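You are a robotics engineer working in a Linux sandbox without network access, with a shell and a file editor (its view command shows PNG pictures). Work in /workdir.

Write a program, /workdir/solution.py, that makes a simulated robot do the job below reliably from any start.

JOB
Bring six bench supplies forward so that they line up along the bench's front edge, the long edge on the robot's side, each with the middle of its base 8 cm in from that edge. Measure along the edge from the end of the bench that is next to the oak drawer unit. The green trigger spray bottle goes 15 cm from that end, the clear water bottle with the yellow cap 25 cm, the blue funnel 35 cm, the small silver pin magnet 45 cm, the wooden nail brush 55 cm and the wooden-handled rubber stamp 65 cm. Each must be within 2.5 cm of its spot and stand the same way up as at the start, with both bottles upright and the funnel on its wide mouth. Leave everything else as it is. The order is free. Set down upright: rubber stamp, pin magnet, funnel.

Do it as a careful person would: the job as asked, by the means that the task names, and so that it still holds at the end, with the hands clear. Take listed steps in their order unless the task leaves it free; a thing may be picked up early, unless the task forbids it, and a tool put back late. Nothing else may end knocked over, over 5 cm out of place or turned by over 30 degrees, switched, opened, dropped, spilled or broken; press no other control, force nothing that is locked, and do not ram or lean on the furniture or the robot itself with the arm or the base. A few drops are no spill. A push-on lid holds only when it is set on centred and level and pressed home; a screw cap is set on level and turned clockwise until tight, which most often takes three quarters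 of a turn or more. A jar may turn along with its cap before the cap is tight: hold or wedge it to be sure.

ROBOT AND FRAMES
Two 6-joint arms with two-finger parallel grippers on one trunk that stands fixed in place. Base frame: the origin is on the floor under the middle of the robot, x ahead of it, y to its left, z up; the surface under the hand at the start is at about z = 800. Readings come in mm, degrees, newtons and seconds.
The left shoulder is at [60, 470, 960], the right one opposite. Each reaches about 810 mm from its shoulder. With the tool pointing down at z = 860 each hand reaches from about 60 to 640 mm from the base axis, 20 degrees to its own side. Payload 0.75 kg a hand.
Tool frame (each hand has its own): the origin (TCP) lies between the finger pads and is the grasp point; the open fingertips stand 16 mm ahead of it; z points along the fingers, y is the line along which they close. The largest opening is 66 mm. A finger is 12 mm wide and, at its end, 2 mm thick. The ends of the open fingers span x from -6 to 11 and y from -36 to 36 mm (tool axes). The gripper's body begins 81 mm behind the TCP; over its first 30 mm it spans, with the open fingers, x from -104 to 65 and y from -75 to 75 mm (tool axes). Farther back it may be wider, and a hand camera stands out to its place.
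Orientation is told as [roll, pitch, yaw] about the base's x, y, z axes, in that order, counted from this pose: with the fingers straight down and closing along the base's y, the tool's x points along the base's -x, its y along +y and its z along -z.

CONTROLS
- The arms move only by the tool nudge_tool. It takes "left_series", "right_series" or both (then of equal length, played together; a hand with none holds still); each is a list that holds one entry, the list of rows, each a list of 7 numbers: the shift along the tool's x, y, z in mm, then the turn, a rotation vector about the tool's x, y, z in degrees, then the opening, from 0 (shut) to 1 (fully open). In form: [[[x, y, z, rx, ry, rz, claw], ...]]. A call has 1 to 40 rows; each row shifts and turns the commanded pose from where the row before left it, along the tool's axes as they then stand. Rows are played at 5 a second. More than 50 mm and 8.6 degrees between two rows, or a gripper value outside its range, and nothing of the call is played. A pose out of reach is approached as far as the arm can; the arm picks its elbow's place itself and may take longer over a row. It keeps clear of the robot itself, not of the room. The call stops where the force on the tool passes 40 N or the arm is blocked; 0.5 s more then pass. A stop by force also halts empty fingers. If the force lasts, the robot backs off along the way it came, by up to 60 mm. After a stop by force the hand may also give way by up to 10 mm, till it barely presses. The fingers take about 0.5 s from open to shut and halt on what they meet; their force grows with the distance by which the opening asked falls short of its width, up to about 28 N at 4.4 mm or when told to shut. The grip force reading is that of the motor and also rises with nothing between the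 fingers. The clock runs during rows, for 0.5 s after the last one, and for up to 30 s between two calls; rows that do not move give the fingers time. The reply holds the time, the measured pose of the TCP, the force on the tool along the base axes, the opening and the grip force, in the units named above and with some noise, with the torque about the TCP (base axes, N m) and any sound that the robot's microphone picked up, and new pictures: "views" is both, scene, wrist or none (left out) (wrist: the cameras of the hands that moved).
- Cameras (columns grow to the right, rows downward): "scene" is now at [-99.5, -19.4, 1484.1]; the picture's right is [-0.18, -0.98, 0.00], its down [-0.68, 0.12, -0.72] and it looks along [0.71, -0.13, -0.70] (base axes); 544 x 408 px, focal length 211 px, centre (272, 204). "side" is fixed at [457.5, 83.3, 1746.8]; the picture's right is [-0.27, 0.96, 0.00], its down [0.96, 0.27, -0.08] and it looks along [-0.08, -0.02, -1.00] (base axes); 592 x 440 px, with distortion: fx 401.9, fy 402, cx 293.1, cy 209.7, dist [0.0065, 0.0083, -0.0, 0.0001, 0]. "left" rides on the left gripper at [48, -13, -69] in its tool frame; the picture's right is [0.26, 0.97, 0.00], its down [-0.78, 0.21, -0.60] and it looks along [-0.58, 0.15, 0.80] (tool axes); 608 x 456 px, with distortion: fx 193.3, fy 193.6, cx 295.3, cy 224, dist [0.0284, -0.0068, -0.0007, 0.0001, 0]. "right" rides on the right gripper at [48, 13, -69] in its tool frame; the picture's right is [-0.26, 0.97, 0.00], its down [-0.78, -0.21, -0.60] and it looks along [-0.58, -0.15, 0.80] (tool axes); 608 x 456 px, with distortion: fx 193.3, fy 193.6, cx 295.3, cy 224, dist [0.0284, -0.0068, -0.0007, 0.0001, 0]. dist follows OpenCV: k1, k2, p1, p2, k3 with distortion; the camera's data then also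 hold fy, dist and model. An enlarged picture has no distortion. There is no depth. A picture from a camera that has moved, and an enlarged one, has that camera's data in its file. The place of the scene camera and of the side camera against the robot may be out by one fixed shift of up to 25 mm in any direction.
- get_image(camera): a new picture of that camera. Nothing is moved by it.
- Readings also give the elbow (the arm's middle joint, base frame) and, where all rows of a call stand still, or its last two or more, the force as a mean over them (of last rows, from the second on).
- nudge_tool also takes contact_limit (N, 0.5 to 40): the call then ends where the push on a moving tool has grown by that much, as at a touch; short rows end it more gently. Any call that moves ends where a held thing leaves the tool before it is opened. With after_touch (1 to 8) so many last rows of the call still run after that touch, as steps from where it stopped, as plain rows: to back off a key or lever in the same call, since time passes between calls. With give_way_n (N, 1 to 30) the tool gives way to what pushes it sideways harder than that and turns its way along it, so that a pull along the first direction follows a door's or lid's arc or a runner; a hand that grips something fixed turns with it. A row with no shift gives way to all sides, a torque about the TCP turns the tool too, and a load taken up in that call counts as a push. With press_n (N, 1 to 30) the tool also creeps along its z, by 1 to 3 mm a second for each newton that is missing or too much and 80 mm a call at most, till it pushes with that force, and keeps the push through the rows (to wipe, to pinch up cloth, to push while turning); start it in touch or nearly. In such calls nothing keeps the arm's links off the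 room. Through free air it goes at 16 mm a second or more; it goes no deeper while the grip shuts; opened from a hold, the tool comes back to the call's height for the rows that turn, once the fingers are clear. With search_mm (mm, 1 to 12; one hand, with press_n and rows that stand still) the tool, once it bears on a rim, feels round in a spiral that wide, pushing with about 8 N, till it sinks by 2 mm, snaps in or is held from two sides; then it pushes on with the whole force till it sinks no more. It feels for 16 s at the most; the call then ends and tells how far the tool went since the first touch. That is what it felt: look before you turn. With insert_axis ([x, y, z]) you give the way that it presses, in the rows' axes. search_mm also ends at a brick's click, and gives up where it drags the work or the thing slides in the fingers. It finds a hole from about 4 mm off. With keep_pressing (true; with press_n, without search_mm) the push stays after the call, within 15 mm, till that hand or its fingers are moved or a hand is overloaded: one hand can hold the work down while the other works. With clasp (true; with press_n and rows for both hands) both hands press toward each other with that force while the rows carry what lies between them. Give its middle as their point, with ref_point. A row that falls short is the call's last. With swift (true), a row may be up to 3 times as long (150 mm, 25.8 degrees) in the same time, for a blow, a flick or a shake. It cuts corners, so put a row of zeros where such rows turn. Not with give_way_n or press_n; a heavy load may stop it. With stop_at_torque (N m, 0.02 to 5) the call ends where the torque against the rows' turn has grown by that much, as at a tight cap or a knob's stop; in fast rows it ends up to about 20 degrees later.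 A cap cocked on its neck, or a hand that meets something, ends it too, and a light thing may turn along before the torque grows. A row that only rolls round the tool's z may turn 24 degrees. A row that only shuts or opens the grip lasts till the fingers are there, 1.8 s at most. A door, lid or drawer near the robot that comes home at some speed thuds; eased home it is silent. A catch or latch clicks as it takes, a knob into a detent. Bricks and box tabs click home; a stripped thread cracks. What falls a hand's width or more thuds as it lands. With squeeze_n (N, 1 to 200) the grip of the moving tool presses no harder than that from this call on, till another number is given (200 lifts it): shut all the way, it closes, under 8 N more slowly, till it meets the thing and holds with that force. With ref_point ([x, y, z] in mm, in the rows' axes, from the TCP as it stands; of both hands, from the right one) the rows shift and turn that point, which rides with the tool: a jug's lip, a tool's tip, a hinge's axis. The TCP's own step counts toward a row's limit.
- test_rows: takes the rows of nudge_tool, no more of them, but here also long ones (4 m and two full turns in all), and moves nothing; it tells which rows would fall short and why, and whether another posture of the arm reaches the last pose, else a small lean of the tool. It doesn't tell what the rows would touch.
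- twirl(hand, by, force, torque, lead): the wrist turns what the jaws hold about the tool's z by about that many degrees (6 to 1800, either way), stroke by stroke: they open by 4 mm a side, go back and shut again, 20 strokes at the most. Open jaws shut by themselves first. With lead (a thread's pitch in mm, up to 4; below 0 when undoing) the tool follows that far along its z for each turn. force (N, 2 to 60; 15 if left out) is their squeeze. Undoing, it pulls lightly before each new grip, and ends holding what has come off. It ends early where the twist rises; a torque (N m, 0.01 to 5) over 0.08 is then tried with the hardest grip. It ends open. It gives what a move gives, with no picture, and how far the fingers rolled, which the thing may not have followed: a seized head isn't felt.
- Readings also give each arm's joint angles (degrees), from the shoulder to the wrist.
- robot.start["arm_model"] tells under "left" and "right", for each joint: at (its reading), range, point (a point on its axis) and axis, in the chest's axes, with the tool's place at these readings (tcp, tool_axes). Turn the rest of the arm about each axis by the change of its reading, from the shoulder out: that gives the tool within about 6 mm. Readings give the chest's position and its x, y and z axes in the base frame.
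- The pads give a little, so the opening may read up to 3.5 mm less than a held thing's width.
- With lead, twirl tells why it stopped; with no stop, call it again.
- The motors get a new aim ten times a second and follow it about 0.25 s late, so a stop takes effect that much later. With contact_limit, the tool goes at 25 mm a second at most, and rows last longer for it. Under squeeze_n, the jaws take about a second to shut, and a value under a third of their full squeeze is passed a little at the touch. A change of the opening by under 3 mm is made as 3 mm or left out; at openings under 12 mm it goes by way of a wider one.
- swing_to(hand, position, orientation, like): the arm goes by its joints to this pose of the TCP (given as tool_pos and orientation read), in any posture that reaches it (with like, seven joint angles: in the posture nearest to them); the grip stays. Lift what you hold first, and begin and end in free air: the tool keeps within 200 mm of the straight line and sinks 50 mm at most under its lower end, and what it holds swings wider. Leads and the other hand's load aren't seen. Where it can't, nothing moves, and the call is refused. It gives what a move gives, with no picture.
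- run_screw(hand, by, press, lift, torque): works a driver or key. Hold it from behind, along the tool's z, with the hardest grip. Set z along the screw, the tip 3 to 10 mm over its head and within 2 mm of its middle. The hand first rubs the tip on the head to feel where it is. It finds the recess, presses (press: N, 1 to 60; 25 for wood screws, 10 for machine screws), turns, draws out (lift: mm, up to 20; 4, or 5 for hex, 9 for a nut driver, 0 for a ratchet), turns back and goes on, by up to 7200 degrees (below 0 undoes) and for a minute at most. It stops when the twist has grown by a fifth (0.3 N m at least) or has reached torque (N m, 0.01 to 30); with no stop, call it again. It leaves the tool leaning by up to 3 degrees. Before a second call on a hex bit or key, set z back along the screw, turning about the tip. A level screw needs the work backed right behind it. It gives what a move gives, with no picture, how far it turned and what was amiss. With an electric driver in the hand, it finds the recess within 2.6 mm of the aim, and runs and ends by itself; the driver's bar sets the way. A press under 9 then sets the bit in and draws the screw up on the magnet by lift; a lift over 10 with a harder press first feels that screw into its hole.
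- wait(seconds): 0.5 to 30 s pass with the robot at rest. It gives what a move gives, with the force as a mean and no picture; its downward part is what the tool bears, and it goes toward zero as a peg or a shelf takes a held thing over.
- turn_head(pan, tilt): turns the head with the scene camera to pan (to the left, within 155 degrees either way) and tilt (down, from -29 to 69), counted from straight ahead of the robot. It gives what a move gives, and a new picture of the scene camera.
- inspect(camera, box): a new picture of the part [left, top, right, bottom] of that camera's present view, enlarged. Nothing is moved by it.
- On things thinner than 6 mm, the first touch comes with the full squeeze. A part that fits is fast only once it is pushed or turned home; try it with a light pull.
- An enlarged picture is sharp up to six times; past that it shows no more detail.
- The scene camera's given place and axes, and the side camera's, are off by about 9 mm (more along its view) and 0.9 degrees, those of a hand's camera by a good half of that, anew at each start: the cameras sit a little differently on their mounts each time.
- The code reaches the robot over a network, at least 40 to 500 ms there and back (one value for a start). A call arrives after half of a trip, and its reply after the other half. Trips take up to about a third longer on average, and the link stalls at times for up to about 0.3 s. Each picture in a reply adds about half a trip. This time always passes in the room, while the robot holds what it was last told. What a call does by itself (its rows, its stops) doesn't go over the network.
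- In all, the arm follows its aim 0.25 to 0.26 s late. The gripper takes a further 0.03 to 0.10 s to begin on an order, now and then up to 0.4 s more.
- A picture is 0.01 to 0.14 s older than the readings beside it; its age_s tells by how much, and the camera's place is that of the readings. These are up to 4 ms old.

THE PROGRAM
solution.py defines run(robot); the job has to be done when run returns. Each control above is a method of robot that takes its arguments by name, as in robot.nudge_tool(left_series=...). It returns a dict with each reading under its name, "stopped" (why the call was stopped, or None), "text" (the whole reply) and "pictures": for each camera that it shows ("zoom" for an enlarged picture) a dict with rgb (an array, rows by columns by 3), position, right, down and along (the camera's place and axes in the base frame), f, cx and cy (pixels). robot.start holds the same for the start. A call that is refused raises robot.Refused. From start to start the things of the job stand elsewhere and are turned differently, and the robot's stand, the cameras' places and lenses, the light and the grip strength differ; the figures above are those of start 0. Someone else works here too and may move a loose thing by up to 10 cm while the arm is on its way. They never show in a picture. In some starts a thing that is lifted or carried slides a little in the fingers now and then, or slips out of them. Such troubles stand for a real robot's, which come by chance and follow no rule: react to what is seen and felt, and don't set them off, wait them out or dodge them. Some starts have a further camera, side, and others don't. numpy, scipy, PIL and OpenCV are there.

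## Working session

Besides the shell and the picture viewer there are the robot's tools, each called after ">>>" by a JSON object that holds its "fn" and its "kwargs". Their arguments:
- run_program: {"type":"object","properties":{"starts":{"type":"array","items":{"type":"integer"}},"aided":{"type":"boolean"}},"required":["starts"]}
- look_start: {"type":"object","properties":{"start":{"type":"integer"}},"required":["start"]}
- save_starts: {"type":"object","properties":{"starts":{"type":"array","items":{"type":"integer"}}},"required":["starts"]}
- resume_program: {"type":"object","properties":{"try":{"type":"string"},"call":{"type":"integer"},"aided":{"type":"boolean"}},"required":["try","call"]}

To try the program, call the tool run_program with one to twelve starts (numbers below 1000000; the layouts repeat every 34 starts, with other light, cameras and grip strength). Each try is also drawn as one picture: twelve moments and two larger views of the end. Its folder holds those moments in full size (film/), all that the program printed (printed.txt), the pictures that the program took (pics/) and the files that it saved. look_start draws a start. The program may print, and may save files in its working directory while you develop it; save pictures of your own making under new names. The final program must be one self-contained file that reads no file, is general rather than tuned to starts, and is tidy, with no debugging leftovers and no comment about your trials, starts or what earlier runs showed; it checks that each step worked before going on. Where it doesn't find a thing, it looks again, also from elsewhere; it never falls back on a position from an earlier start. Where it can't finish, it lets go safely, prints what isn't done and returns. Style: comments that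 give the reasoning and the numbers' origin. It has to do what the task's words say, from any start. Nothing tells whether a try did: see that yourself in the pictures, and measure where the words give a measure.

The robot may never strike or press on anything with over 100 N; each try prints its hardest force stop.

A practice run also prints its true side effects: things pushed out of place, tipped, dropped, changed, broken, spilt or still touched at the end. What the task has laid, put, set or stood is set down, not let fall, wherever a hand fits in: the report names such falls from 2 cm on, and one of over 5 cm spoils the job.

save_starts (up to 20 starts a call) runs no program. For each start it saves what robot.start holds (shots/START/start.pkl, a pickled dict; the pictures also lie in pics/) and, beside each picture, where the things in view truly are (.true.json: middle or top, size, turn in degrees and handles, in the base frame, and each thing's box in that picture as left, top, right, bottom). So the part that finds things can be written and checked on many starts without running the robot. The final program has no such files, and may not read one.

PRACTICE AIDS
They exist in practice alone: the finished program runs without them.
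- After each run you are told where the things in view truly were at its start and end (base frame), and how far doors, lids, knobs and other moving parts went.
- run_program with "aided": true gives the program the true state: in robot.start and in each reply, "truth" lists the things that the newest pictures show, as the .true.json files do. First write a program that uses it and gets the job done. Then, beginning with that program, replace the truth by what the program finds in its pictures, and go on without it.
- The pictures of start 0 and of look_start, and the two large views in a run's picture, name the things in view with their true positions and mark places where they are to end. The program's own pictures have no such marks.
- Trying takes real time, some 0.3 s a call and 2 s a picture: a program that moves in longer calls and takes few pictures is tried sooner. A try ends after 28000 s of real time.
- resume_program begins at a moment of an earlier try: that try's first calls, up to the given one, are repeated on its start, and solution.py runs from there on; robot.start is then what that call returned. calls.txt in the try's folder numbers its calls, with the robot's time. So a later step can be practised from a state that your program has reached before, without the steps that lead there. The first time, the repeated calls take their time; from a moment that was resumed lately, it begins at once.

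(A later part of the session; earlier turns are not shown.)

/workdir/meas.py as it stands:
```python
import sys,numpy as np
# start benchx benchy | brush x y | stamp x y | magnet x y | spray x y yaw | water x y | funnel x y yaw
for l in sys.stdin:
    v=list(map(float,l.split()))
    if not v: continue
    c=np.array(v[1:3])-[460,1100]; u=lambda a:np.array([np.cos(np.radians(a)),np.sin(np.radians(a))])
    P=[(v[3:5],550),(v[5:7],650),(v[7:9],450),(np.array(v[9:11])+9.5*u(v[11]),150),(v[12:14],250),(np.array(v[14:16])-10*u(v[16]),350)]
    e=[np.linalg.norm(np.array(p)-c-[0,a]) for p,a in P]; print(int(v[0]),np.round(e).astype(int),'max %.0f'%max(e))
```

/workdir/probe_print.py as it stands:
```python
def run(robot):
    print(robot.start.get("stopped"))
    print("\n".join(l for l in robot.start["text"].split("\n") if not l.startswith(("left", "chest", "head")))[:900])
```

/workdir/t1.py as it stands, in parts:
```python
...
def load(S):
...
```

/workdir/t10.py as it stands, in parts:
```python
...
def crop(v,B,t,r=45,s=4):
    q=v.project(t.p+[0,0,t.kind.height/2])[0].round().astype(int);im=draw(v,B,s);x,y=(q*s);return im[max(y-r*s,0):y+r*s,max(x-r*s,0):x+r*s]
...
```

```bash
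cd /workdir && python3 meas.py <<'E' | tee -a m080.txt
11334 810 800 351 249 354 348 351 152 361 -151 -160 346 -51 343 47 -137
11335 810 750 352 199 352 299 352 105 361 -199 -159 350 -104 344 -4 -139
11336 810 700 352 148 352 248 351 55 354 -249 -131 346 -159 343 -53 -140
11337 860 750 401 199 403 298 401 102 407 -196 -132 400 -101 396 1 -136
11338 810 750 353 197 354 297 350 101 362 -201 -159 351 -105 344 -5 -140
11339 810 800 352 250 351 351 353 153 353 -145 -90 354 -56 360 49 -41
11340 860 800 403 249 403 349 401 151 400 -151 -91 405 -52 410 48 -40
11341 810 750 353 195 351 295 350 101 351 -200 -91 363 -102 340 4 175
11342 810 800 351 251 353 352 353 156 358 -149 -150 351 -50 359 51 -32
11343 860 800 403 249 402 351 402 156 415 -152 -160 400 -62 408 47 -41
11344 810 700 353 148 353 243 348 49 355 -249 -131 346 -151 343 -52 -137
E
awk '{printf "%s:%s%.1f ", $1, substr($4,1,1), $2-p; p=$2; if ($4=="swing_to") printf "[t%d]\n", $2}' runs/081_start11341/calls.txt; echo; python3 - <<'E'
import json,glob
for f in sorted(glob.glob('/workdir/runs/081_start11341/pics/*_[lr]*t.json')):
    d=json.load(open(f)); print(f.split('/')[-1][:5], [round(x) for x in d['position']],end='; ')
E
```

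```text
11334 [1 4 2 5 4 4] max 5
11335 [2 2 5 3 4 3] max 5
11336 [ 3  3  5  7 10  3] max 10
11337 [1 4 2 3 1 9] max 9
11338 [4 5 1 5 5 2] max 5
11339 [2 1 4 5 7 6] max 7
11340 [ 3  3  1 10  5  5] max 10
11341 [ 6  5  1 10 13  3] max 13
11342 [1 4 7 4 1 6] max 7
11343 [ 3  2  6  8 12  4] max 12
11344 [4 8 2 6 4 5] max 8
1:n2.6 2:n4.3 3:n1.7 4:n0.9 5:n2.4 6:n0.9 7:n1.6 8:n0.9 9:n2.9 10:n5.9 11:n1.7 12:n0.9 13:n2.4 14:n1.0 15:n1.5 16:n0.9 17:t1.5 18:i0.3 19:i0.2 20:i0.3 21:i0.3 22:i0.3 23:i0.3 24:s6.1 [t41]
25:n3.1 26:n0.9 27:n3.4 28:s0.9 [t50]
29:n3.1 30:n0.9 31:n3.4 32:s1.8 [t59]
33:n1.5 34:n3.5 35:i0.2 36:i0.3 37:n3.7 38:n1.7 39:n0.9 40:n2.6 41:n0.9 42:n2.5 43:n1.4 44:n1.3 45:n1.3 46:n0.9 47:n2.4 48:n1.7 49:n1.3 50:n0.9 51:i0.4 52:i0.3 53:n2.7 54:n0.9 55:n1.5 56:n1.7 57:n1.9 58:n1.9 59:n2.3 60:n3.1 61:n5.4 62:i0.2 63:i0.3 64:i0.3 65:i0.3 66:i0.3 67:i0.3 68:s2.0 [t114]
69:n1.5 70:n4.3 71:i0.2 72:i0.3 73:n1.8 74:n0.9 75:n2.9 76:n1.0 77:n1.5 78:n2.3 79:n1.2 80:n1.3 81:n1.3 82:n0.9 83:n1.5 84:n1.3 85:n1.3 86:n1.2 87:n1.3 88:n1.5 89:n2.3 90:n1.3 91:n0.9 92:i0.5 93:i0.2 94:n4.6 95:n1.3 96:n0.9 97:n1.5 98:n1.3 99:n2.3 100:n2.1 101:n1.7 102:n1.3 103:n2.3 104:n0.9 105:n1.4 106:n3.1 107:n4.4 108:i0.2 109:i0.2 110:i0.3 111:i0.3 112:i0.3 113:i0.2 114:s3.0 [t182]
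115:n1.3 116:n3.3 117:i0.2 118:i0.3 119:n3.0 120:n1.7 121:n0.9 122:n2.6 123:n1.0 124:n2.5 125:n1.3 126:n0.9 127:n1.5 128:n2.5 129:n1.7 130:n0.8 131:i0.4 132:i0.3 133:n3.0 134:n1.0 135:n1.9 136:n2.3 137:n1.5 138:n3.1 139:n4.8 140:i0.2 141:i0.3 142:i0.3 143:i0.2 144:i0.3 145:i0.3 146:s3.1 [t230]
147:n1.3 148:n3.5 149:i0.2 150:i0.3 151:n2.7 152:n1.7 153:n0.9 154:n1.5 155:n2.6 156:n0.9 157:n2.4 158:n0.9 159:n1.4 160:n2.3 161:n1.7 162:n1.0 163:i0.4 164:i0.2 165:n6.2 166:n1.3 167:n1.3 168:n1.1 169:n1.5 170:n1.7 171:n1.9 172:n1.9 173:n1.9 174:n3.0 175:n5.8 176:i0.2 177:i0.3 178:i0.3 179:i0.3 180:i0.3 181:i0.3 182:s2.4 [t288]
183:n1.9 184:n4.6 185:i0.2 186:i0.2 187:n1.9 188:n1.3 189:n0.8 190:n2.9 191:n0.9 192:n2.7 193:n1.3 194:n1.3 195:n1.2 196:n0.9 197:n1.7 198:n2.3 199:n0.8 200:i0.4 201:i0.3 202:n7.0 203:n1.3 204:n1.2 205:n1.3 206:n0.9 207:n2.5 208:n2.3 209:n1.3 210:n2.4 211:n0.9 212:n1.4 213:n3.3 214:n5.6 215:i0.2 216:i0.3 217:i0.3 218:i0.3 219:i0.3 220:i0.3 221:s3.6 [t352]
222:n1.5 223:n3.9 224:i0.2 225:i0.3 226:n4.0 227:n1.7 228:n0.8 229:n2.7 230:n1.3 231:n0.9 232:n3.3 233:n0.8 234:n1.5 235:n2.5 236:n2.0 237:n1.2 238:n1.7 239:n1.3 240:n1.3 241:n1.3 242:n0.9 243:i0.4 244:i0.3 245:n1.3 246:n1.5 247:n1.6 248:n2.1 249:n1.3 250:n2.5 251:n2.3 252:n1.2 253:n1.4 254:n1.5 255:n1.3 256:n1.3 257:n1.4 258:n1.6 259:n1.3 260:n3.4 261:n5.4 262:i0.3 263:i0.3 264:i0.3 265:i0.3 266:i0.3 267:i0.3 268:s3.6 [t426]
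269:n1.3 270:n3.9 271:i0.2 272:i0.2 273:n3.5 274:n1.6 275:n0.9 276:n2.9 277:n0.9 278:n1.4 279:n2.5 280:n1.3 281:n1.3 282:n1.3 283:n1.3 284:n1.2 285:n0.9 286:n1.5 287:n1.3 288:n2.3 289:n1.7 290:n0.9 291:i0.3 292:i0.3 293:n7.3 294:n1.3 295:n0.9 296:n1.5 297:n1.7 298:n1.9 299:n2.3 300:n3.1 301:n6.4 302:i0.2 303:i0.3 304:i0.3 305:i0.2 306:i0.3 307:i0.3 
000_l [258, 166, 1144]; 000_r [305, -33, 1087]; 005_l [345, 442, 1180]; 008_l [345, 442, 1180]; 010_l [345, 442, 1180]; 016_r [342, -444, 1177]; 019_r [342, -444, 1177]; 021_r [342, -444, 1176]; 032_l [331, 235, 1147]; 037_r [335, -235, 1145]; 049_l [348, 202, 953]; 051_l [344, 188, 910]; 057_l [345, 174, 878]; 062_l [344, 173, 895]; 067_l [335, 264, 891]; 091_r [460, -231, 1100]; 093_r [459, -204, 1060]; 101_r [460, -182, 1033]; 111_r [462, -184, 1071]; 117_r [338, -291, 1069]; 126_r [338, -288, 1032]; 145_l [400, 460, 987]; 148_l [407, 442, 944]; 151_l [411, 431, 912]; 156_l [411, 432, 922]; 160_l [326, 361, 926]; 181_l [537, 270, 1004]; 185_l [559, 259, 968]; 187_l [575, 253, 937]; 191_l [577, 254, 953]; 198_l [280, 16, 956]; 221_l [414, 57, 1066]; 223_l [448, 36, 1031]; 228_l [474, 20, 1004]; 232_l [476, 18, 1037]; 239_l [357, -24, 1038]; 245_l [357, -22, 1004]; 263_l [545, 166, 936]; 267_l [566, 155, 894]; 269_l [583, 144, 864]; 278_l [585, 142, 878]; 314_l [519, 127, 925]; 316_l [548, 123, 880]; 324_l [572, 116, 854]; 330_l [572, 118, 868]; 335_l [275, 87, 870]; 
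```

View /workdir/runs/081_start11341/film.png

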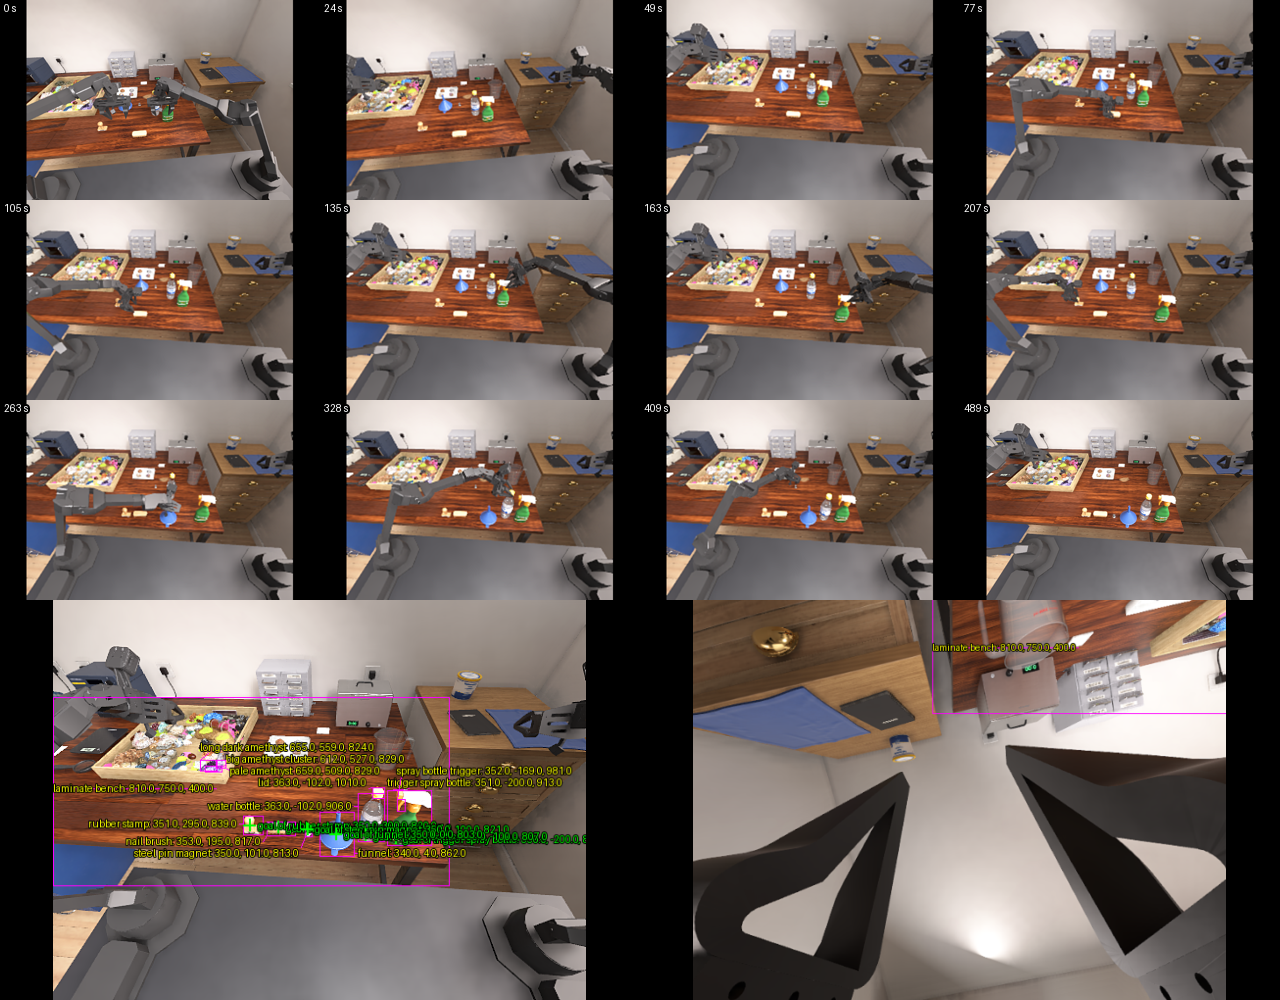

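```bash
cd /workdir && cp probe_print.py solution.py && sed -i 's/if not l.startswith(("left", "chest", "head"))/if not l.startswith(("right", "chest", "head"))/' solution.py && python3 - <<'E'
from PIL import Image
import glob
P='/workdir/runs/081_start11341/'
print(sorted(glob.glob(P+'film/*'))[-3:])
z=[f for f in sorted(glob.glob(P+'pics/*_zoom.png')) if 278<int(f.split('/')[-1][:3])<283 or int(f.split('/')[-1][:3])>340]
print(z)
S=Image.new('RGB',(1640,1000))
S.paste(Image.open(z[0]).resize((544,408)),(0,0));S.paste(Image.open(z[1]).resize((544,408)),(544,0))
f=[f for f in glob.glob(P+'film/10_*')][0];im=Image.open(f);print(im.size);S.paste(im.resize((544,408)),(1088,0))
S.paste(Image.open(P+'pics/269_left.png'),(0,420));S.paste(Image.open(P+'pics/278_left.png'),(620,420))
S.crop((0,0,1640,880)).save('/workdir/stop_11341.png')
E
```

```text
['/workdir/runs/081_start11341/film/09_328s.png', '/workdir/runs/081_start11341/film/10_409s.png', '/workdir/runs/081_start11341/film/11_489s.png']
['/workdir/runs/081_start11341/pics/280_zoom.png', '/workdir/runs/081_start11341/pics/281_zoom.png', '/workdir/runs/081_start11341/pics/343_zoom.png', '/workdir/runs/081_start11341/pics/344_zoom.png', '/workdir/runs/081_start11341/pics/345_zoom.png', '/workdir/runs/081_start11341/pics/346_zoom.png', '/workdir/runs/081_start11341/pics/347_zoom.png', '/workdir/runs/081_start11341/pics/348_zoom.png']
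(640, 400)
```

View /workdir/stop_11341.png

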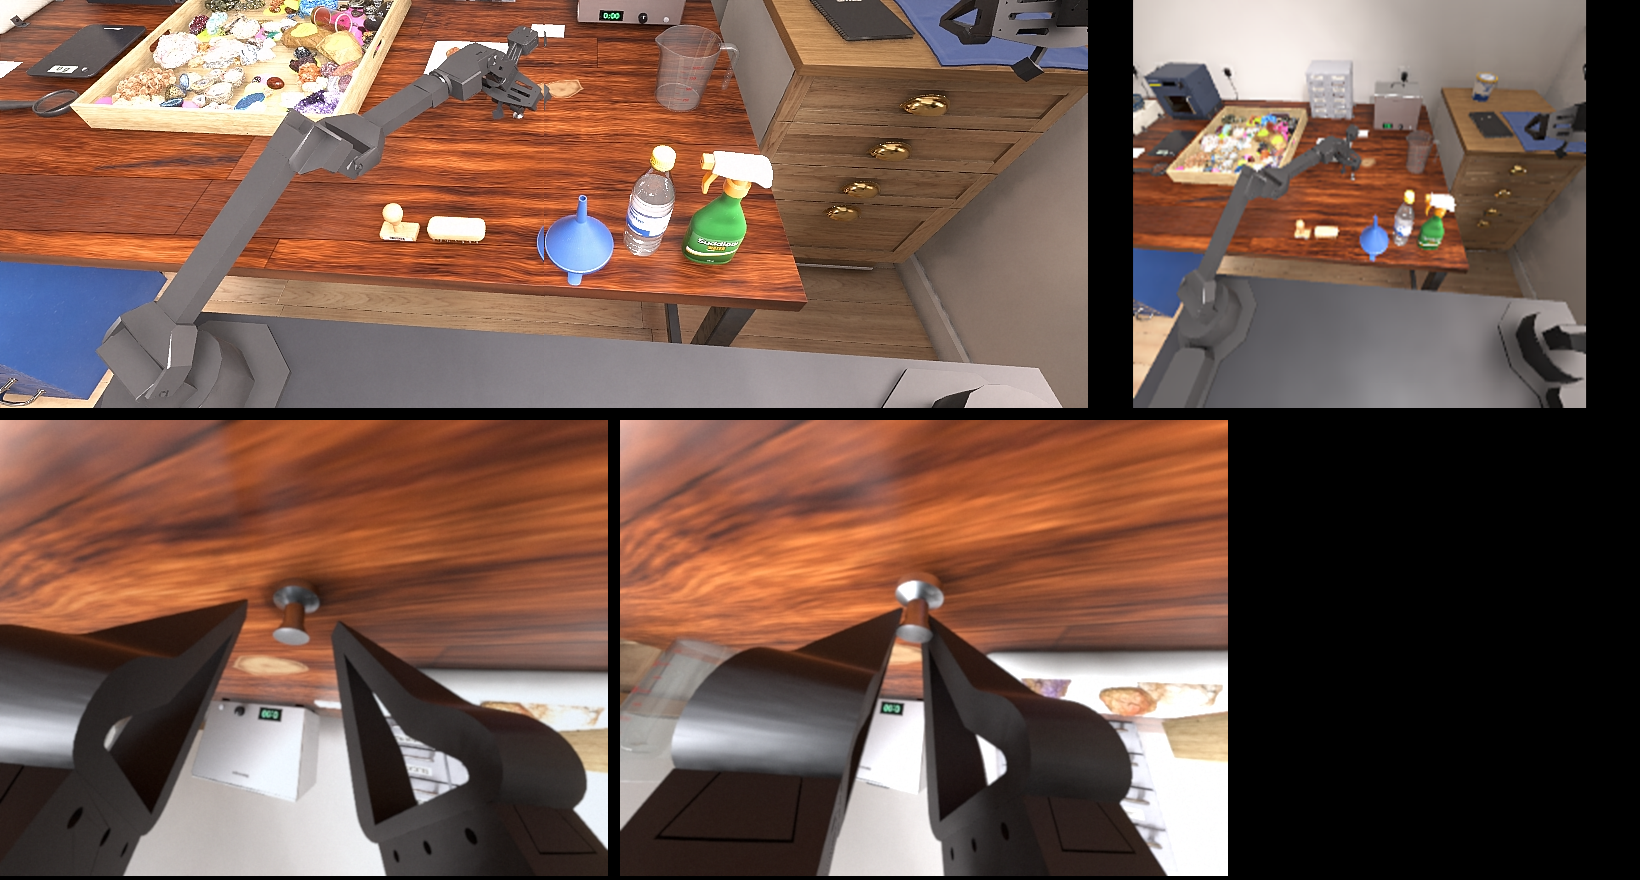

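>>> {"fn": "resume_program", "kwargs": {"try": "081_start11341", "call": 245}}

```text
start 11341: the program ran to its end; ended at 390 s after 0 calls; force stops 3, the hardest at 40 N; side effects: magnet is still touched; picture: runs/082_start11341/film.png
truly, at the start (base frame, mm): nail brush middle [357.0, 107.0, 817.0], turned -90.0 degrees; laminate bench middle [810.0, 750.0, 400.0], turned -90.0 degrees; rubber stamp middle [433.0, 369.0, 839.0], turned -90.0 degrees; steel pin magnet middle [652.0, 120.0, 813.0], turned -98.0 degrees; trigger spray bottle middle [474.0, -88.0, 912.0], turned -90.0 degrees; water bottle middle [550.0, -10.0, 906.0], turned -90.0 degrees; funnel middle [641.0, 241.0, 862.0], turned -180.0 degrees; spray bottle trigger middle [474.0, -57.0, 980.0], turned to -0.0 degrees (shut 0.0, open 20.0); lid middle [550.0, -10.0, 1010.0], turned -90.0 degrees
truly, at the end (base frame, mm): nail brush middle [353.0, 195.0, 817.0], turned -90.0 degrees; laminate bench middle [810.0, 750.0, 400.0], turned -90.0 degrees; rubber stamp middle [351.0, 295.0, 839.0], turned -90.0 degrees; steel pin magnet middle [648.0, 118.0, 829.0], turned -99.0 degrees; trigger spray bottle middle [351.0, -200.0, 913.0], turned -91.0 degrees; water bottle middle [363.0, -102.0, 906.0], turned -158.0 degrees; funnel middle [340.0, 4.0, 862.0], turned 175.0 degrees; field-found fluorite middle [798.0, 205.0, 818.0], turned -90.0 degrees; white plastic tray middle [830.0, 250.0, 812.0], turned -90.0 degrees; field-found agate middle [864.0, 206.0, 818.0], turned -90.0 degrees; field-found quartz middle [796.0, 296.0, 818.0], turned -90.0 degrees; field-found jasper middle [864.0, 296.0, 818.0], turned -90.0 degrees; measuring jug middle [750.0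, -220.0, 872.0], turned -90.0 degrees; spray bottle trigger middle [352.0, -169.0, 981.0], turned to -0.0 degrees (shut 0.0, open 20.0); porcelain streak plate middle [1000.0, 90.0, 803.0], turned -90.0 degrees; lid middle [363.0, -102.0, 1010.0], turned -158.0 degrees
truly, parts that move: spray bottle trigger turns from 0 (shut) to 20 (open) degrees: -0 at the start, -0 to -0 on the way, -0 at the end
stopped in row 3 (left hand): the force on the tool passed its limit at 40 N (the readings are from after the stop); the commanded pose is now the measured one
time: 389.9
left_tool_pos: [652.6, 112.6, 839.0]
left_orientation: [0.9, -28.6, -31.0]
left_wrist_force: [-2.2, 0.6, 2.6]
left_wrist_torque: [0.06, 0.3, 0.0]
left_width: 11.4
left_grip_force: 19.4
left_joint angles: [31.4, 65.0, 0.0, 28.4, -1.2, 58.0, 0.9]
left_elbow: [313.9, 315.0, 1033.0]
left joints allow a turn about the tool's z of: [170.0, -170.0]
stops so far: 3, the hardest at 40 N
stopped in row 3 (left hand): the force on the tool passed its limit at 40 N (the readings are from after the stop); the commanded pose is now the measured one
```

```bash
cd /workdir && cp solution.py probe_left.py && cp solution_079.py solution.py && md5sum solution.py
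```

```text
0dd00867a9199bef0da138ce56411065  solution.py
```

>>> {"fn": "run_program", "kwargs": {"starts": [11345,11346,11347,11348,11349,11350,11351,11352,11353,11354,11355]}}

```text
start 11345: the program ran to its end; ended at 449 s after 279 calls; force stops 0; side effects: none; picture: runs/083_start11345/film.png
truly, at the start (base frame, mm): nail brush middle [448.0, 189.0, 817.0], turned -90.0 degrees; laminate bench middle [760.0, 750.0, 400.0], turned -90.0 degrees; rubber stamp middle [402.0, 218.0, 839.0], turned -90.0 degrees; steel pin magnet middle [397.0, 106.0, 813.0], turned 68.0 degrees; trigger spray bottle middle [580.0, -71.0, 912.0], turned -90.0 degrees; water bottle middle [500.0, -10.0, 906.0], turned -90.0 degrees; funnel middle [600.0, 120.0, 862.0], turned -90.0 degrees; lid middle [500.0, -10.0, 1010.0], turned -90.0 degrees; spray bottle trigger middle [580.0, -40.0, 980.0], turned to -0.0 degrees (shut 0.0, open 20.0); big amethyst cluster middle [562.0, 527.0, 829.0], turned -90.0 degrees; pale amethyst middle [609.0, 509.0, 829.0], turned -90.0 degrees
truly, at the end (base frame, mm): nail brush middle [299.0, 200.0, 817.0], turned -51.0 degrees; laminate bench middle [760.0, 750.0, 400.0], turned -90.0 degrees; rubber stamp middle [302.0, 295.0, 839.0], turned -91.0 degrees; steel pin magnet middle [301.0, 100.0, 813.0], turned 75.0 degrees; trigger spray bottle middle [298.0, -191.0, 912.0], turned -58.0 degrees; water bottle middle [299.0, -106.0, 906.0], turned -89.0 degrees; funnel middle [292.0, -5.0, 862.0], turned -140.0 degrees; spray bottle trigger middle [282.0, -165.0, 980.0], turned to -0.0 degrees (shut 0.0, open 20.0); big amethyst cluster middle [562.0, 527.0, 829.0], turned -90.0 degrees; lid middle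 [299.0, -106.0, 1010.0], turned -89.0 degrees; pale amethyst middle [609.0, 509.0, 829.0], turned -90.0 degrees; long dark amethyst middle [605.0, 559.0, 824.0], turned -90.0 degrees; grey and purple jasper middle [669.0, 521.0, 822.0], turned -90.0 degrees
truly, parts that move: spray bottle trigger turns from 0 (shut) to 20 (open) degrees: -0 at the start, -0 to -0 on the way, -0 at the end
Setback: the pin magnet is not where it was.

start 11346: the program ran to its end; ended at 451 s after 275 calls; force stops 0; side effects: none; picture: runs/083_start11346/film.png
truly, at the start (base frame, mm): nail brush middle [427.0, -6.0, 817.0], turned -90.0 degrees; laminate bench middle [810.0, 750.0, 400.0], turned -90.0 degrees; rubber stamp middle [458.0, 195.0, 839.0], turned -90.0 degrees; steel pin magnet middle [637.0, 251.0, 813.0], turned 157.0 degrees; trigger spray bottle middle [448.0, -176.0, 912.0], turned -90.0 degrees; water bottle middle [550.0, -10.0, 906.0], turned -90.0 degrees; funnel middle [650.0, 120.0, 862.0], turned -90.0 degrees; spray bottle trigger middle [448.0, -145.0, 980.0], turned to -0.0 degrees (shut 0.0, open 20.0); lid middle [550.0, -10.0, 1010.0], turned -90.0 degrees; measuring jug middle [750.0, -220.0, 872.0], turned -90.0 degrees
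truly, at the end (base frame, mm): nail brush middle [357.0, 195.0, 817.0], turned 9.0 degrees; laminate bench middle [810.0, 750.0, 400.0], turned -90.0 degrees; rubber stamp middle [353.0, 298.0, 839.0], turned -89.0 degrees; steel pin magnet middle [350.0, 101.0, 813.0], turned 157.0 degrees; trigger spray bottle middle [356.0, -198.0, 912.0], turned -131.0 degrees; water bottle middle [353.0, -107.0, 906.0], turned -49.0 degrees; funnel middle [346.0, -4.0, 862.0], turned -140.0 degrees; spray bottle trigger middle [376.0, -175.0, 980.0], turned to -0.0 degrees (shut 0.0, open 20.0); lid middle [353.0, -107.0, 1010.0], turned -49.0 degrees; big amethyst cluster middle [612.0, 527.0, 829.0], turned -90.0 degrees; pale amethyst middle [659.0, 509.0, 829.0], turned -90.0 degrees
truly, parts that move: spray bottle trigger turns from 0 (shut) to 20 (open) degrees: -0 at the start, -0 to -0 on the way, -0 at the end
Setback: the nail brush is not where it was.

start 11347: the program ran to its end; ended at 520 s after 251 calls; force stops 0; side effects: none; picture: runs/083_start11347/film.png
truly, at the start (base frame, mm): nail brush middle [443.0, 43.0, 817.0], turned -90.0 degrees; laminate bench middle [810.0, 700.0, 400.0], turned -90.0 degrees; rubber stamp middle [597.0, 238.0, 839.0], turned -90.0 degrees; steel pin magnet middle [470.0, 276.0, 813.0], turned 173.0 degrees; trigger spray bottle middle [582.0, -182.0, 912.0], turned -90.0 degrees; water bottle middle [550.0, -60.0, 906.0], turned -90.0 degrees; funnel middle [650.0, 70.0, 862.0], turned -90.0 degrees; lid middle [550.0, -60.0, 1010.0], turned -90.0 degrees; spray bottle trigger middle [582.0, -151.0, 980.0], turned to -0.0 degrees (shut 0.0, open 20.0)
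truly, at the end (base frame, mm): nail brush middle [351.0, 149.0, 817.0], turned -90.0 degrees; laminate bench middle [810.0, 700.0, 400.0], turned -90.0 degrees; rubber stamp middle [352.0, 249.0, 839.0], turned -90.0 degrees; steel pin magnet middle [353.0, 55.0, 813.0], turned 172.0 degrees; trigger spray bottle middle [361.0, -255.0, 912.0], turned -169.0 degrees; water bottle middle [343.0, -156.0, 906.0], turned -140.0 degrees; funnel middle [343.0, -53.0, 862.0], turned -140.0 degrees; spray bottle trigger middle [391.0, -249.0, 980.0], turned to -0.0 degrees (shut 0.0, open 20.0); lid middle [343.0, -156.0, 1010.0], turned -140.0 degrees; big amethyst cluster middle [612.0, 477.0, 829.0], turned -90.0 degrees; pale amethyst middle [659.0, 459.0, 829.0], turned -90.0 degrees; long dark amethyst middle [655.0, 509.0, 824.0], turned -90.0 degrees; bismuth crystal middle [622.0, 556.0, 816.0], turned -90.0 degrees; green bismuth note middle [624.0, 570.0, 808.0], its own corners [[601.0, 593.0, 809.0], [596.0, 551.0, 808.0], [648.0, 543.0, 808.0], [646.0, 598.0, 808.0]], 100% lying open; alabaster slab middle [659.0, 570.0, 814.0], turned -90.0 degrees; peach stilbite on basalt middle [618.0, 632.0, 820.0], turned -90.0 degrees
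truly, parts that move: spray bottle trigger turns from 0 (shut) to 20 (open) degrees: -0 at the start, -0 to -0 on the way, -0 at the end

start 11348: the program ran to its end; ended at 429 s after 265 calls; force stops 0; side effects: none; picture: runs/083_start11348/film.png
truly, at the start (base frame, mm): nail brush middle [434.0, 82.0, 817.0], turned -90.0 degrees; laminate bench middle [760.0, 700.0, 400.0], turned -90.0 degrees; rubber stamp middle [557.0, 338.0, 839.0], turned -90.0 degrees; steel pin magnet middle [445.0, 237.0, 813.0], turned -51.0 degrees; trigger spray bottle middle [388.0, -173.0, 912.0], turned -90.0 degrees; water bottle middle [500.0, -60.0, 906.0], turned -90.0 degrees; funnel middle [595.0, 58.0, 862.0], turned 90.0 degrees; spray bottle trigger middle [388.0, -142.0, 980.0], turned to -0.0 degrees (shut 0.0, open 20.0); lid middle [500.0, -60.0, 1010.0], turned -90.0 degrees
truly, at the end (base frame, mm): nail brush middle [300.0, 147.0, 817.0], turned -100.0 degrees; laminate bench middle [760.0, 700.0, 400.0], turned -90.0 degrees; rubber stamp middle [302.0, 246.0, 839.0], turned 179.0 degrees; steel pin magnet middle [301.0, 54.0, 813.0], turned -51.0 degrees; trigger spray bottle middle [305.0, -250.0, 912.0], turned -131.0 degrees; water bottle middle [298.0, -163.0, 906.0], turned -130.0 degrees; funnel middle [309.0, -42.0, 862.0], turned 43.0 degrees; spray bottle trigger middle [325.0, -227.0, 980.0], turned to -0.0 degrees (shut 0.0, open 20.0); lid middle [298.0, -163.0, 1010.0], turned -130.0 degrees; big amethyst cluster middle [562.0, 477.0, 829.0], turned -90.0 degrees; pale amethyst middle [609.0, 459.0, 829.0], turned -90.0 degrees; small bismuth bar middle [553.0, 549.0, 812.0], turned -90.0 degrees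; long dark amethyst middle [605.0, 509.0, 824.0], turned -90.0 degrees; bismuth crystal middle [572.0, 556.0, 816.0], turned -90.0 degrees; small dark amethyst middle [633.0, 451.0, 818.0], turned -90.0 degrees; green bismuth note middle [574.0, 570.0, 808.0], its own corners [[551.0, 593.0, 809.0], [546.0, 551.0, 808.0], [598.0, 543.0, 808.0], [596.0, 598.0, 808.0]], 100% lying open
truly, parts that move: spray bottle trigger turns from 0 (shut) to 20 (open) degrees: -0 at the start, -0 to -0 on the way, -0 at the end
Setback: the water bottle has followed a finger.
Setback: the funnel is not where it was.

start 11349: the program ran to its end; ended at 415 s after 269 calls; force stops 0; side effects: none; picture: runs/083_start11349/film.png
truly, at the start (base frame, mm): nail brush middle [419.0, 117.0, 817.0], turned -90.0 degrees; laminate bench middle [810.0, 700.0, 400.0], turned -90.0 degrees; rubber stamp middle [576.0, 340.0, 839.0], turned -90.0 degrees; steel pin magnet middle [487.0, 88.0, 813.0], turned 27.0 degrees; trigger spray bottle middle [431.0, -202.0, 912.0], turned -90.0 degrees; water bottle middle [609.0, -114.0, 906.0], turned 90.0 degrees; funnel middle [650.0, 70.0, 862.0], turned -90.0 degrees; spray bottle trigger middle [431.0, -171.0, 980.0], turned to -0.0 degrees (shut 0.0, open 20.0); lid middle [609.0, -114.0, 1010.0], turned 90.0 degrees
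truly, at the end (base frame, mm): nail brush middle [351.0, 143.0, 817.0], turned -96.0 degrees; laminate bench middle [810.0, 700.0, 400.0], turned -90.0 degrees; rubber stamp middle [351.0, 247.0, 839.0], turned -91.0 degrees; steel pin magnet middle [350.0, 53.0, 813.0], turned 7.0 degrees; trigger spray bottle middle [350.0, -246.0, 912.0], turned -91.0 degrees; water bottle middle [350.0, -148.0, 906.0], turned 20.0 degrees; funnel middle [343.0, -55.0, 862.0], turned -144.0 degrees; spray bottle trigger middle [351.0, -216.0, 980.0], turned to -0.0 degrees (shut 0.0, open 20.0); lid middle [350.0, -148.0, 1010.0], turned 20.0 degrees; big amethyst cluster middle [612.0, 477.0, 829.0], turned -90.0 degrees; pale amethyst middle [659.0, 459.0, 829.0], turned -90.0 degrees; long dark amethyst middle [655.0, 509.0, 824.0], turned -90.0 degrees
truly, parts that move: spray bottle trigger turns from 0 (shut) to 20 (open) degrees: -0 at the start, -0 to -0 on the way, -0 at the end

start 11350: the program ran to its end; ended at 487 s after 283 calls; force stops 0; side effects: none; picture: runs/083_start11350/film.png
truly, at the start (base frame, mm): nail brush middle [481.0, 19.0, 817.0], turned -90.0 degrees; laminate bench middle [810.0, 700.0, 400.0], turned -90.0 degrees; rubber stamp middle [589.0, 298.0, 839.0], turned -90.0 degrees; steel pin magnet middle [439.0, 118.0, 813.0], turned 21.0 degrees; trigger spray bottle middle [633.0, -151.0, 912.0], turned -90.0 degrees; water bottle middle [550.0, -60.0, 906.0], turned -90.0 degrees; funnel middle [650.0, 70.0, 862.0], turned -90.0 degrees; lid middle [550.0, -60.0, 1010.0], turned -90.0 degrees; spray bottle trigger middle [633.0, -120.0, 980.0], turned to -0.0 degrees (shut 0.0, open 20.0)
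truly, at the end (base frame, mm): nail brush middle [352.0, 149.0, 817.0], turned 46.0 degrees; laminate bench middle [810.0, 700.0, 400.0], turned -90.0 degrees; rubber stamp middle [353.0, 244.0, 839.0], turned -90.0 degrees; steel pin magnet middle [354.0, 49.0, 813.0], turned 22.0 degrees; trigger spray bottle middle [360.0, -251.0, 912.0], turned -170.0 degrees; water bottle middle [347.0, -153.0, 906.0], turned -100.0 degrees; funnel middle [343.0, -54.0, 862.0], turned -140.0 degrees; spray bottle trigger middle [390.0, -245.0, 980.0], turned to -0.0 degrees (shut 0.0, open 20.0); lid middle [347.0, -153.0, 1010.0], turned -100.0 degrees; big amethyst cluster middle [612.0, 477.0, 829.0], turned -90.0 degrees; pale amethyst middle [659.0, 459.0, 829.0], turned -90.0 degrees; long dark amethyst middle [655.0, 509.0, 824.0], turned -90.0 degrees; peach stilbite on basalt middle [619.0, 632.0, 820.0], turned -90.0 degrees
truly, parts that move: spray bottle trigger turns from 0 (shut) to 20 (open) degrees: -0 at the start, -0 to -0 on the way, -0 at the end; ultrasonic bath timer knob turns from 0 (shut) to 270 (open) degrees: 0 at the start, 0 to 0 on the way, 0 at the end

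start 11351: the program ran to its end; ended at 465 s after 266 calls; force stops 0; side effects: none; picture: runs/083_start11351/film.png
truly, at the start (base frame, mm): nail brush middle [366.0, 105.0, 817.0], turned -90.0 degrees; laminate bench middle [760.0, 700.0, 400.0], turned -90.0 degrees; rubber stamp middle [517.0, 276.0, 839.0], turned -90.0 degrees; steel pin magnet middle [449.0, 216.0, 813.0], turned 132.0 degrees; trigger spray bottle middle [580.0, -145.0, 912.0], turned -90.0 degrees; water bottle middle [500.0, -60.0, 906.0], turned -90.0 degrees; funnel middle [629.0, 129.0, 862.0], turned 90.0 degrees; lid middle [500.0, -60.0, 1010.0], turned -90.0 degrees; spray bottle trigger middle [580.0, -114.0, 980.0], turned to -0.0 degrees (shut 0.0, open 20.0); measuring jug middle [700.0, -270.0, 872.0], turned -90.0 degrees
truly, at the end (base frame, mm): nail brush middle [300.0, 146.0, 817.0], turned -90.0 degrees; laminate bench middle [760.0, 700.0, 400.0], turned -90.0 degrees; rubber stamp middle [303.0, 245.0, 839.0], turned -90.0 degrees; steel pin magnet middle [299.0, 49.0, 813.0], turned 81.0 degrees; trigger spray bottle middle [306.0, -251.0, 912.0], turned -110.0 degrees; water bottle middle [299.0, -152.0, 906.0], turned -89.0 degrees; funnel middle [309.0, -45.0, 862.0], turned 30.0 degrees; spray bottle trigger middle [316.0, -222.0, 980.0], turned to -0.0 degrees (shut 0.0, open 20.0); lid middle [299.0, -152.0, 1010.0], turned -89.0 degrees; big amethyst cluster middle [562.0, 477.0, 829.0], turned -90.0 degrees; pale amethyst middle [609.0, 459.0, 829.0], turned -90.0 degrees; long dark amethyst middle [605.0, 509.0, 824.0], turned -90.0 degrees; small dark amethyst middle [633.0, 451.0, 818.0], turned -90.0 degrees;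 alabaster slab middle [609.0, 570.0, 814.0], turned -90.0 degrees; grey and purple jasper middle [669.0, 471.0, 822.0], turned -90.0 degrees; peach stilbite on basalt middle [569.0, 632.0, 820.0], turned -90.0 degrees
truly, parts that move: spray bottle trigger turns from 0 (shut) to 20 (open) degrees: -0 at the start, -0 to -0 on the way, -0 at the end
Setback: the pin magnet is not where it was.

start 11352: the program ran to its end; ended at 425 s after 256 calls; force stops 0; side effects: none; picture: runs/083_start11352/film.png
truly, at the start (base frame, mm): nail brush middle [407.0, 81.0, 817.0], turned -90.0 degrees; laminate bench middle [810.0, 800.0, 400.0], turned -90.0 degrees; rubber stamp middle [512.0, 455.0, 839.0], turned -90.0 degrees; steel pin magnet middle [490.0, 308.0, 813.0], turned -121.0 degrees; trigger spray bottle middle [426.0, -62.0, 912.0], turned -90.0 degrees; water bottle middle [548.0, -15.0, 906.0], turned -90.0 degrees; funnel middle [650.0, 170.0, 862.0], turned -90.0 degrees; spray bottle trigger middle [426.0, -31.0, 980.0], turned to -0.0 degrees (shut 0.0, open 20.0); lid middle [548.0, -15.0, 1010.0], turned -90.0 degrees; big amethyst cluster middle [612.0, 577.0, 829.0], turned -90.0 degrees; pale amethyst middle [659.0, 559.0, 829.0], turned -90.0 degrees
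truly, at the end (base frame, mm): nail brush middle [353.0, 246.0, 817.0], turned -90.0 degrees; laminate bench middle [810.0, 800.0, 400.0], turned -90.0 degrees; rubber stamp middle [354.0, 348.0, 839.0], turned -90.0 degrees; steel pin magnet middle [353.0, 151.0, 813.0], turned -120.0 degrees; trigger spray bottle middle [347.0, -149.0, 912.0], turned -90.0 degrees; water bottle middle [348.0, -52.0, 906.0], turned -150.0 degrees; funnel middle [356.0, 50.0, 862.0], turned -37.0 degrees; spray bottle trigger middle [347.0, -118.0, 980.0], turned to -0.0 degrees (shut 0.0, open 20.0); lid middle [348.0, -52.0, 1010.0], turned -150.0 degrees; big amethyst cluster middle [612.0, 577.0, 829.0], turned -90.0 degrees; pale amethyst middle [659.0, 559.0, 829.0], turned -90.0 degrees
truly, parts that move: spray bottle trigger turns from 0 (shut) to 20 (open) degrees: -0 at the start, -0 to -0 on the way, -0 at the end

start 11353: the program ran to its end; ended at 526 s after 327 calls; force stops 0; side effects: none; picture: runs/083_start11353/film.png
truly, at the start (base frame, mm): nail brush middle [454.0, 129.0, 817.0], turned -90.0 degrees; laminate bench middle [810.0, 800.0, 400.0], turned -90.0 degrees; rubber stamp middle [467.0, 287.0, 839.0], turned -90.0 degrees; steel pin magnet middle [603.0, 300.0, 813.0], turned -173.0 degrees; trigger spray bottle middle [618.0, -77.0, 912.0], turned -90.0 degrees; water bottle middle [550.0, 40.0, 906.0], turned -90.0 degrees; funnel middle [650.0, 170.0, 862.0], turned -90.0 degrees; lid middle [550.0, 40.0, 1010.0], turned -90.0 degrees; spray bottle trigger middle [618.0, -46.0, 980.0], turned to -0.0 degrees (shut 0.0, open 20.0)
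truly, at the end (base frame, mm): nail brush middle [352.0, 247.0, 817.0], turned -4.0 degrees; laminate bench middle [810.0, 800.0, 400.0], turned -90.0 degrees; rubber stamp middle [352.0, 353.0, 839.0], turned -90.0 degrees; steel pin magnet middle [350.0, 148.0, 813.0], turned -174.0 degrees; trigger spray bottle middle [361.0, -150.0, 912.0], turned -160.0 degrees; water bottle middle [348.0, -61.0, 906.0], turned -81.0 degrees; funnel middle [344.0, 47.0, 862.0], turned -139.0 degrees; spray bottle trigger middle [390.0, -139.0, 980.0], turned to -0.0 degrees (shut 0.0, open 20.0); lid middle [348.0, -61.0, 1010.0], turned -81.0 degrees; big amethyst cluster middle [612.0, 577.0, 829.0], turned -90.0 degrees
truly, parts that move: spray bottle trigger turns from 0 (shut) to 20 (open) degrees: -0 at the start, -0 to -0 on the way, -0 at the end; ultrasonic bath timer knob turns from 0 (shut) to 270 (open) degrees: 0 at the start, 0 to 0 on the way, 0 at the end
Setback: the nail brush is not where it was.

start 11354: the program ran to its end; ended at 396 s after 253 calls; force stops 0; side effects: none; picture: runs/083_start11354/film.png
truly, at the start (base frame, mm): nail brush middle [459.0, 107.0, 817.0], turned -90.0 degrees; laminate bench middle [760.0, 700.0, 400.0], turned -90.0 degrees; rubber stamp middle [512.0, 332.0, 839.0], turned -90.0 degrees; steel pin magnet middle [382.0, 186.0, 813.0], turned -120.0 degrees; trigger spray bottle middle [584.0, -103.0, 912.0], turned -90.0 degrees; water bottle middle [500.0, -60.0, 906.0], turned -90.0 degrees; funnel middle [600.0, 70.0, 862.0], turned -90.0 degrees; lid middle [500.0, -60.0, 1010.0], turned -90.0 degrees; spray bottle trigger middle [584.0, -72.0, 980.0], turned to -0.0 degrees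 (shut 0.0, open 20.0); big amethyst cluster middle [562.0, 477.0, 829.0], turned -90.0 degrees; pale amethyst middle [609.0, 459.0, 829.0], turned -90.0 degrees; small dark amethyst middle [633.0, 451.0, 818.0], turned -90.0 degrees
truly, at the end (base frame, mm): nail brush middle [303.0, 147.0, 817.0], turned -100.0 degrees; laminate bench middle [760.0, 700.0, 400.0], turned -90.0 degrees; rubber stamp middle [303.0, 248.0, 839.0], turned -89.0 degrees; steel pin magnet middle [300.0, 52.0, 813.0], turned -120.0 degrees; trigger spray bottle middle [301.0, -246.0, 913.0], turned -90.0 degrees; water bottle middle [304.0, -152.0, 906.0], turned -89.0 degrees; funnel middle [294.0, -53.0, 862.0], turned -139.0 degrees; spray bottle trigger middle [301.0, -215.0, 980.0], turned to -0.0 degrees (shut 0.0, open 20.0); lid middle [304.0, -152.0, 1010.0], turned -89.0 degrees; big amethyst cluster middle [562.0, 477.0, 829.0], turned -90.0 degrees; pale amethyst middle [609.0, 459.0, 829.0], turned -90.0 degrees; small bismuth bar middle [553.0, 549.0, 812.0], turned -90.0 degrees; long dark amethyst middle [605.0, 509.0, 824.0], turned -90.0 degrees; bismuth crystal middle [572.0, 556.0, 816.0], turned -90.0 degrees; green bismuth note middle [574.0, 570.0, 808.0], its own corners [[551.0, 593.0, 809.0], [546.0, 551.0, 808.0], [598.0, 543.0, 808.0], [596.0, 597.0, 808.0]], 100% lying open; small dark amethyst middle [633.0, 451.0, 818.0], turned -90.0 degrees
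truly, parts that move: spray bottle trigger turns from 0 (shut) to 20 (open) degrees: -0 at the start, -0 to -0 on the way, -0 at the end

start 11355: the program ran to its end; ended at 452 s after 254 calls; force stops 0; side effects: none; picture: runs/083_start11355/film.png
truly, at the start (base frame, mm): nail brush middle [437.0, 156.0, 817.0], turned -90.0 degrees; laminate bench middle [760.0, 700.0, 400.0], turned -90.0 degrees; rubber stamp middle [526.0, 202.0, 839.0], turned -90.0 degrees; steel pin magnet middle [435.0, 73.0, 813.0], turned -5.0 degrees; trigger spray bottle middle [566.0, -271.0, 912.0], turned -90.0 degrees; water bottle middle [500.0, -60.0, 906.0], turned -90.0 degrees; funnel middle [600.0, 70.0, 862.0], turned -90.0 degrees; lid middle [500.0, -60.0, 1010.0], turned -90.0 degrees; spray bottle trigger middle [566.0, -240.0, 980.0], turned to -0.0 degrees (shut 0.0, open 20.0); measuring jug middle [700.0, -270.0, 872.0], turned -90.0 degrees; big amethyst cluster middle [562.0, 477.0, 829.0], turned -90.0 degrees
truly, at the end (base frame, mm): nail brush middle [300.0, 149.0, 817.0], turned -51.0 degrees; laminate bench middle [760.0, 700.0, 400.0], turned -90.0 degrees; rubber stamp middle [303.0, 246.0, 839.0], turned -90.0 degrees; steel pin magnet middle [301.0, 53.0, 813.0], turned -6.0 degrees; trigger spray bottle middle [303.0, -253.0, 912.0], turned -150.0 degrees; water bottle middle [301.0, -157.0, 906.0], turned -89.0 degrees; funnel middle [294.0, -53.0, 862.0], turned -139.0 degrees; spray bottle trigger middle [329.0, -238.0, 980.0], turned to -0.0 degrees (shut 0.0, open 20.0); lid middle [301.0, -157.0, 1010.0], turned -89.0 degrees; big amethyst cluster middle [562.0, 477.0, 829.0], turned -90.0 degrees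; pale amethyst middle [609.0, 459.0, 829.0], turned -90.0 degrees; long dark amethyst middle [605.0, 509.0, 824.0], turned -90.0 degrees; bismuth crystal middle [572.0, 556.0, 816.0], turned -90.0 degrees; green bismuth note middle [574.0, 570.0, 808.0], its own corners [[551.0, 593.0, 809.0], [546.0, 551.0, 808.0], [598.0, 543.0, 808.0], [596.0, 597.0, 808.0]], 100% lying open; alabaster slab middle [609.0, 570.0, 814.0], turned -90.0 degrees; grey and purple jasper middle [669.0, 471.0, 822.0], turned -90.0 degrees
truly, parts that move: spray bottle trigger turns from 0 (shut) to 20 (open) degrees: -0 at the start, -0 to -0 on the way, -0 at the end
```

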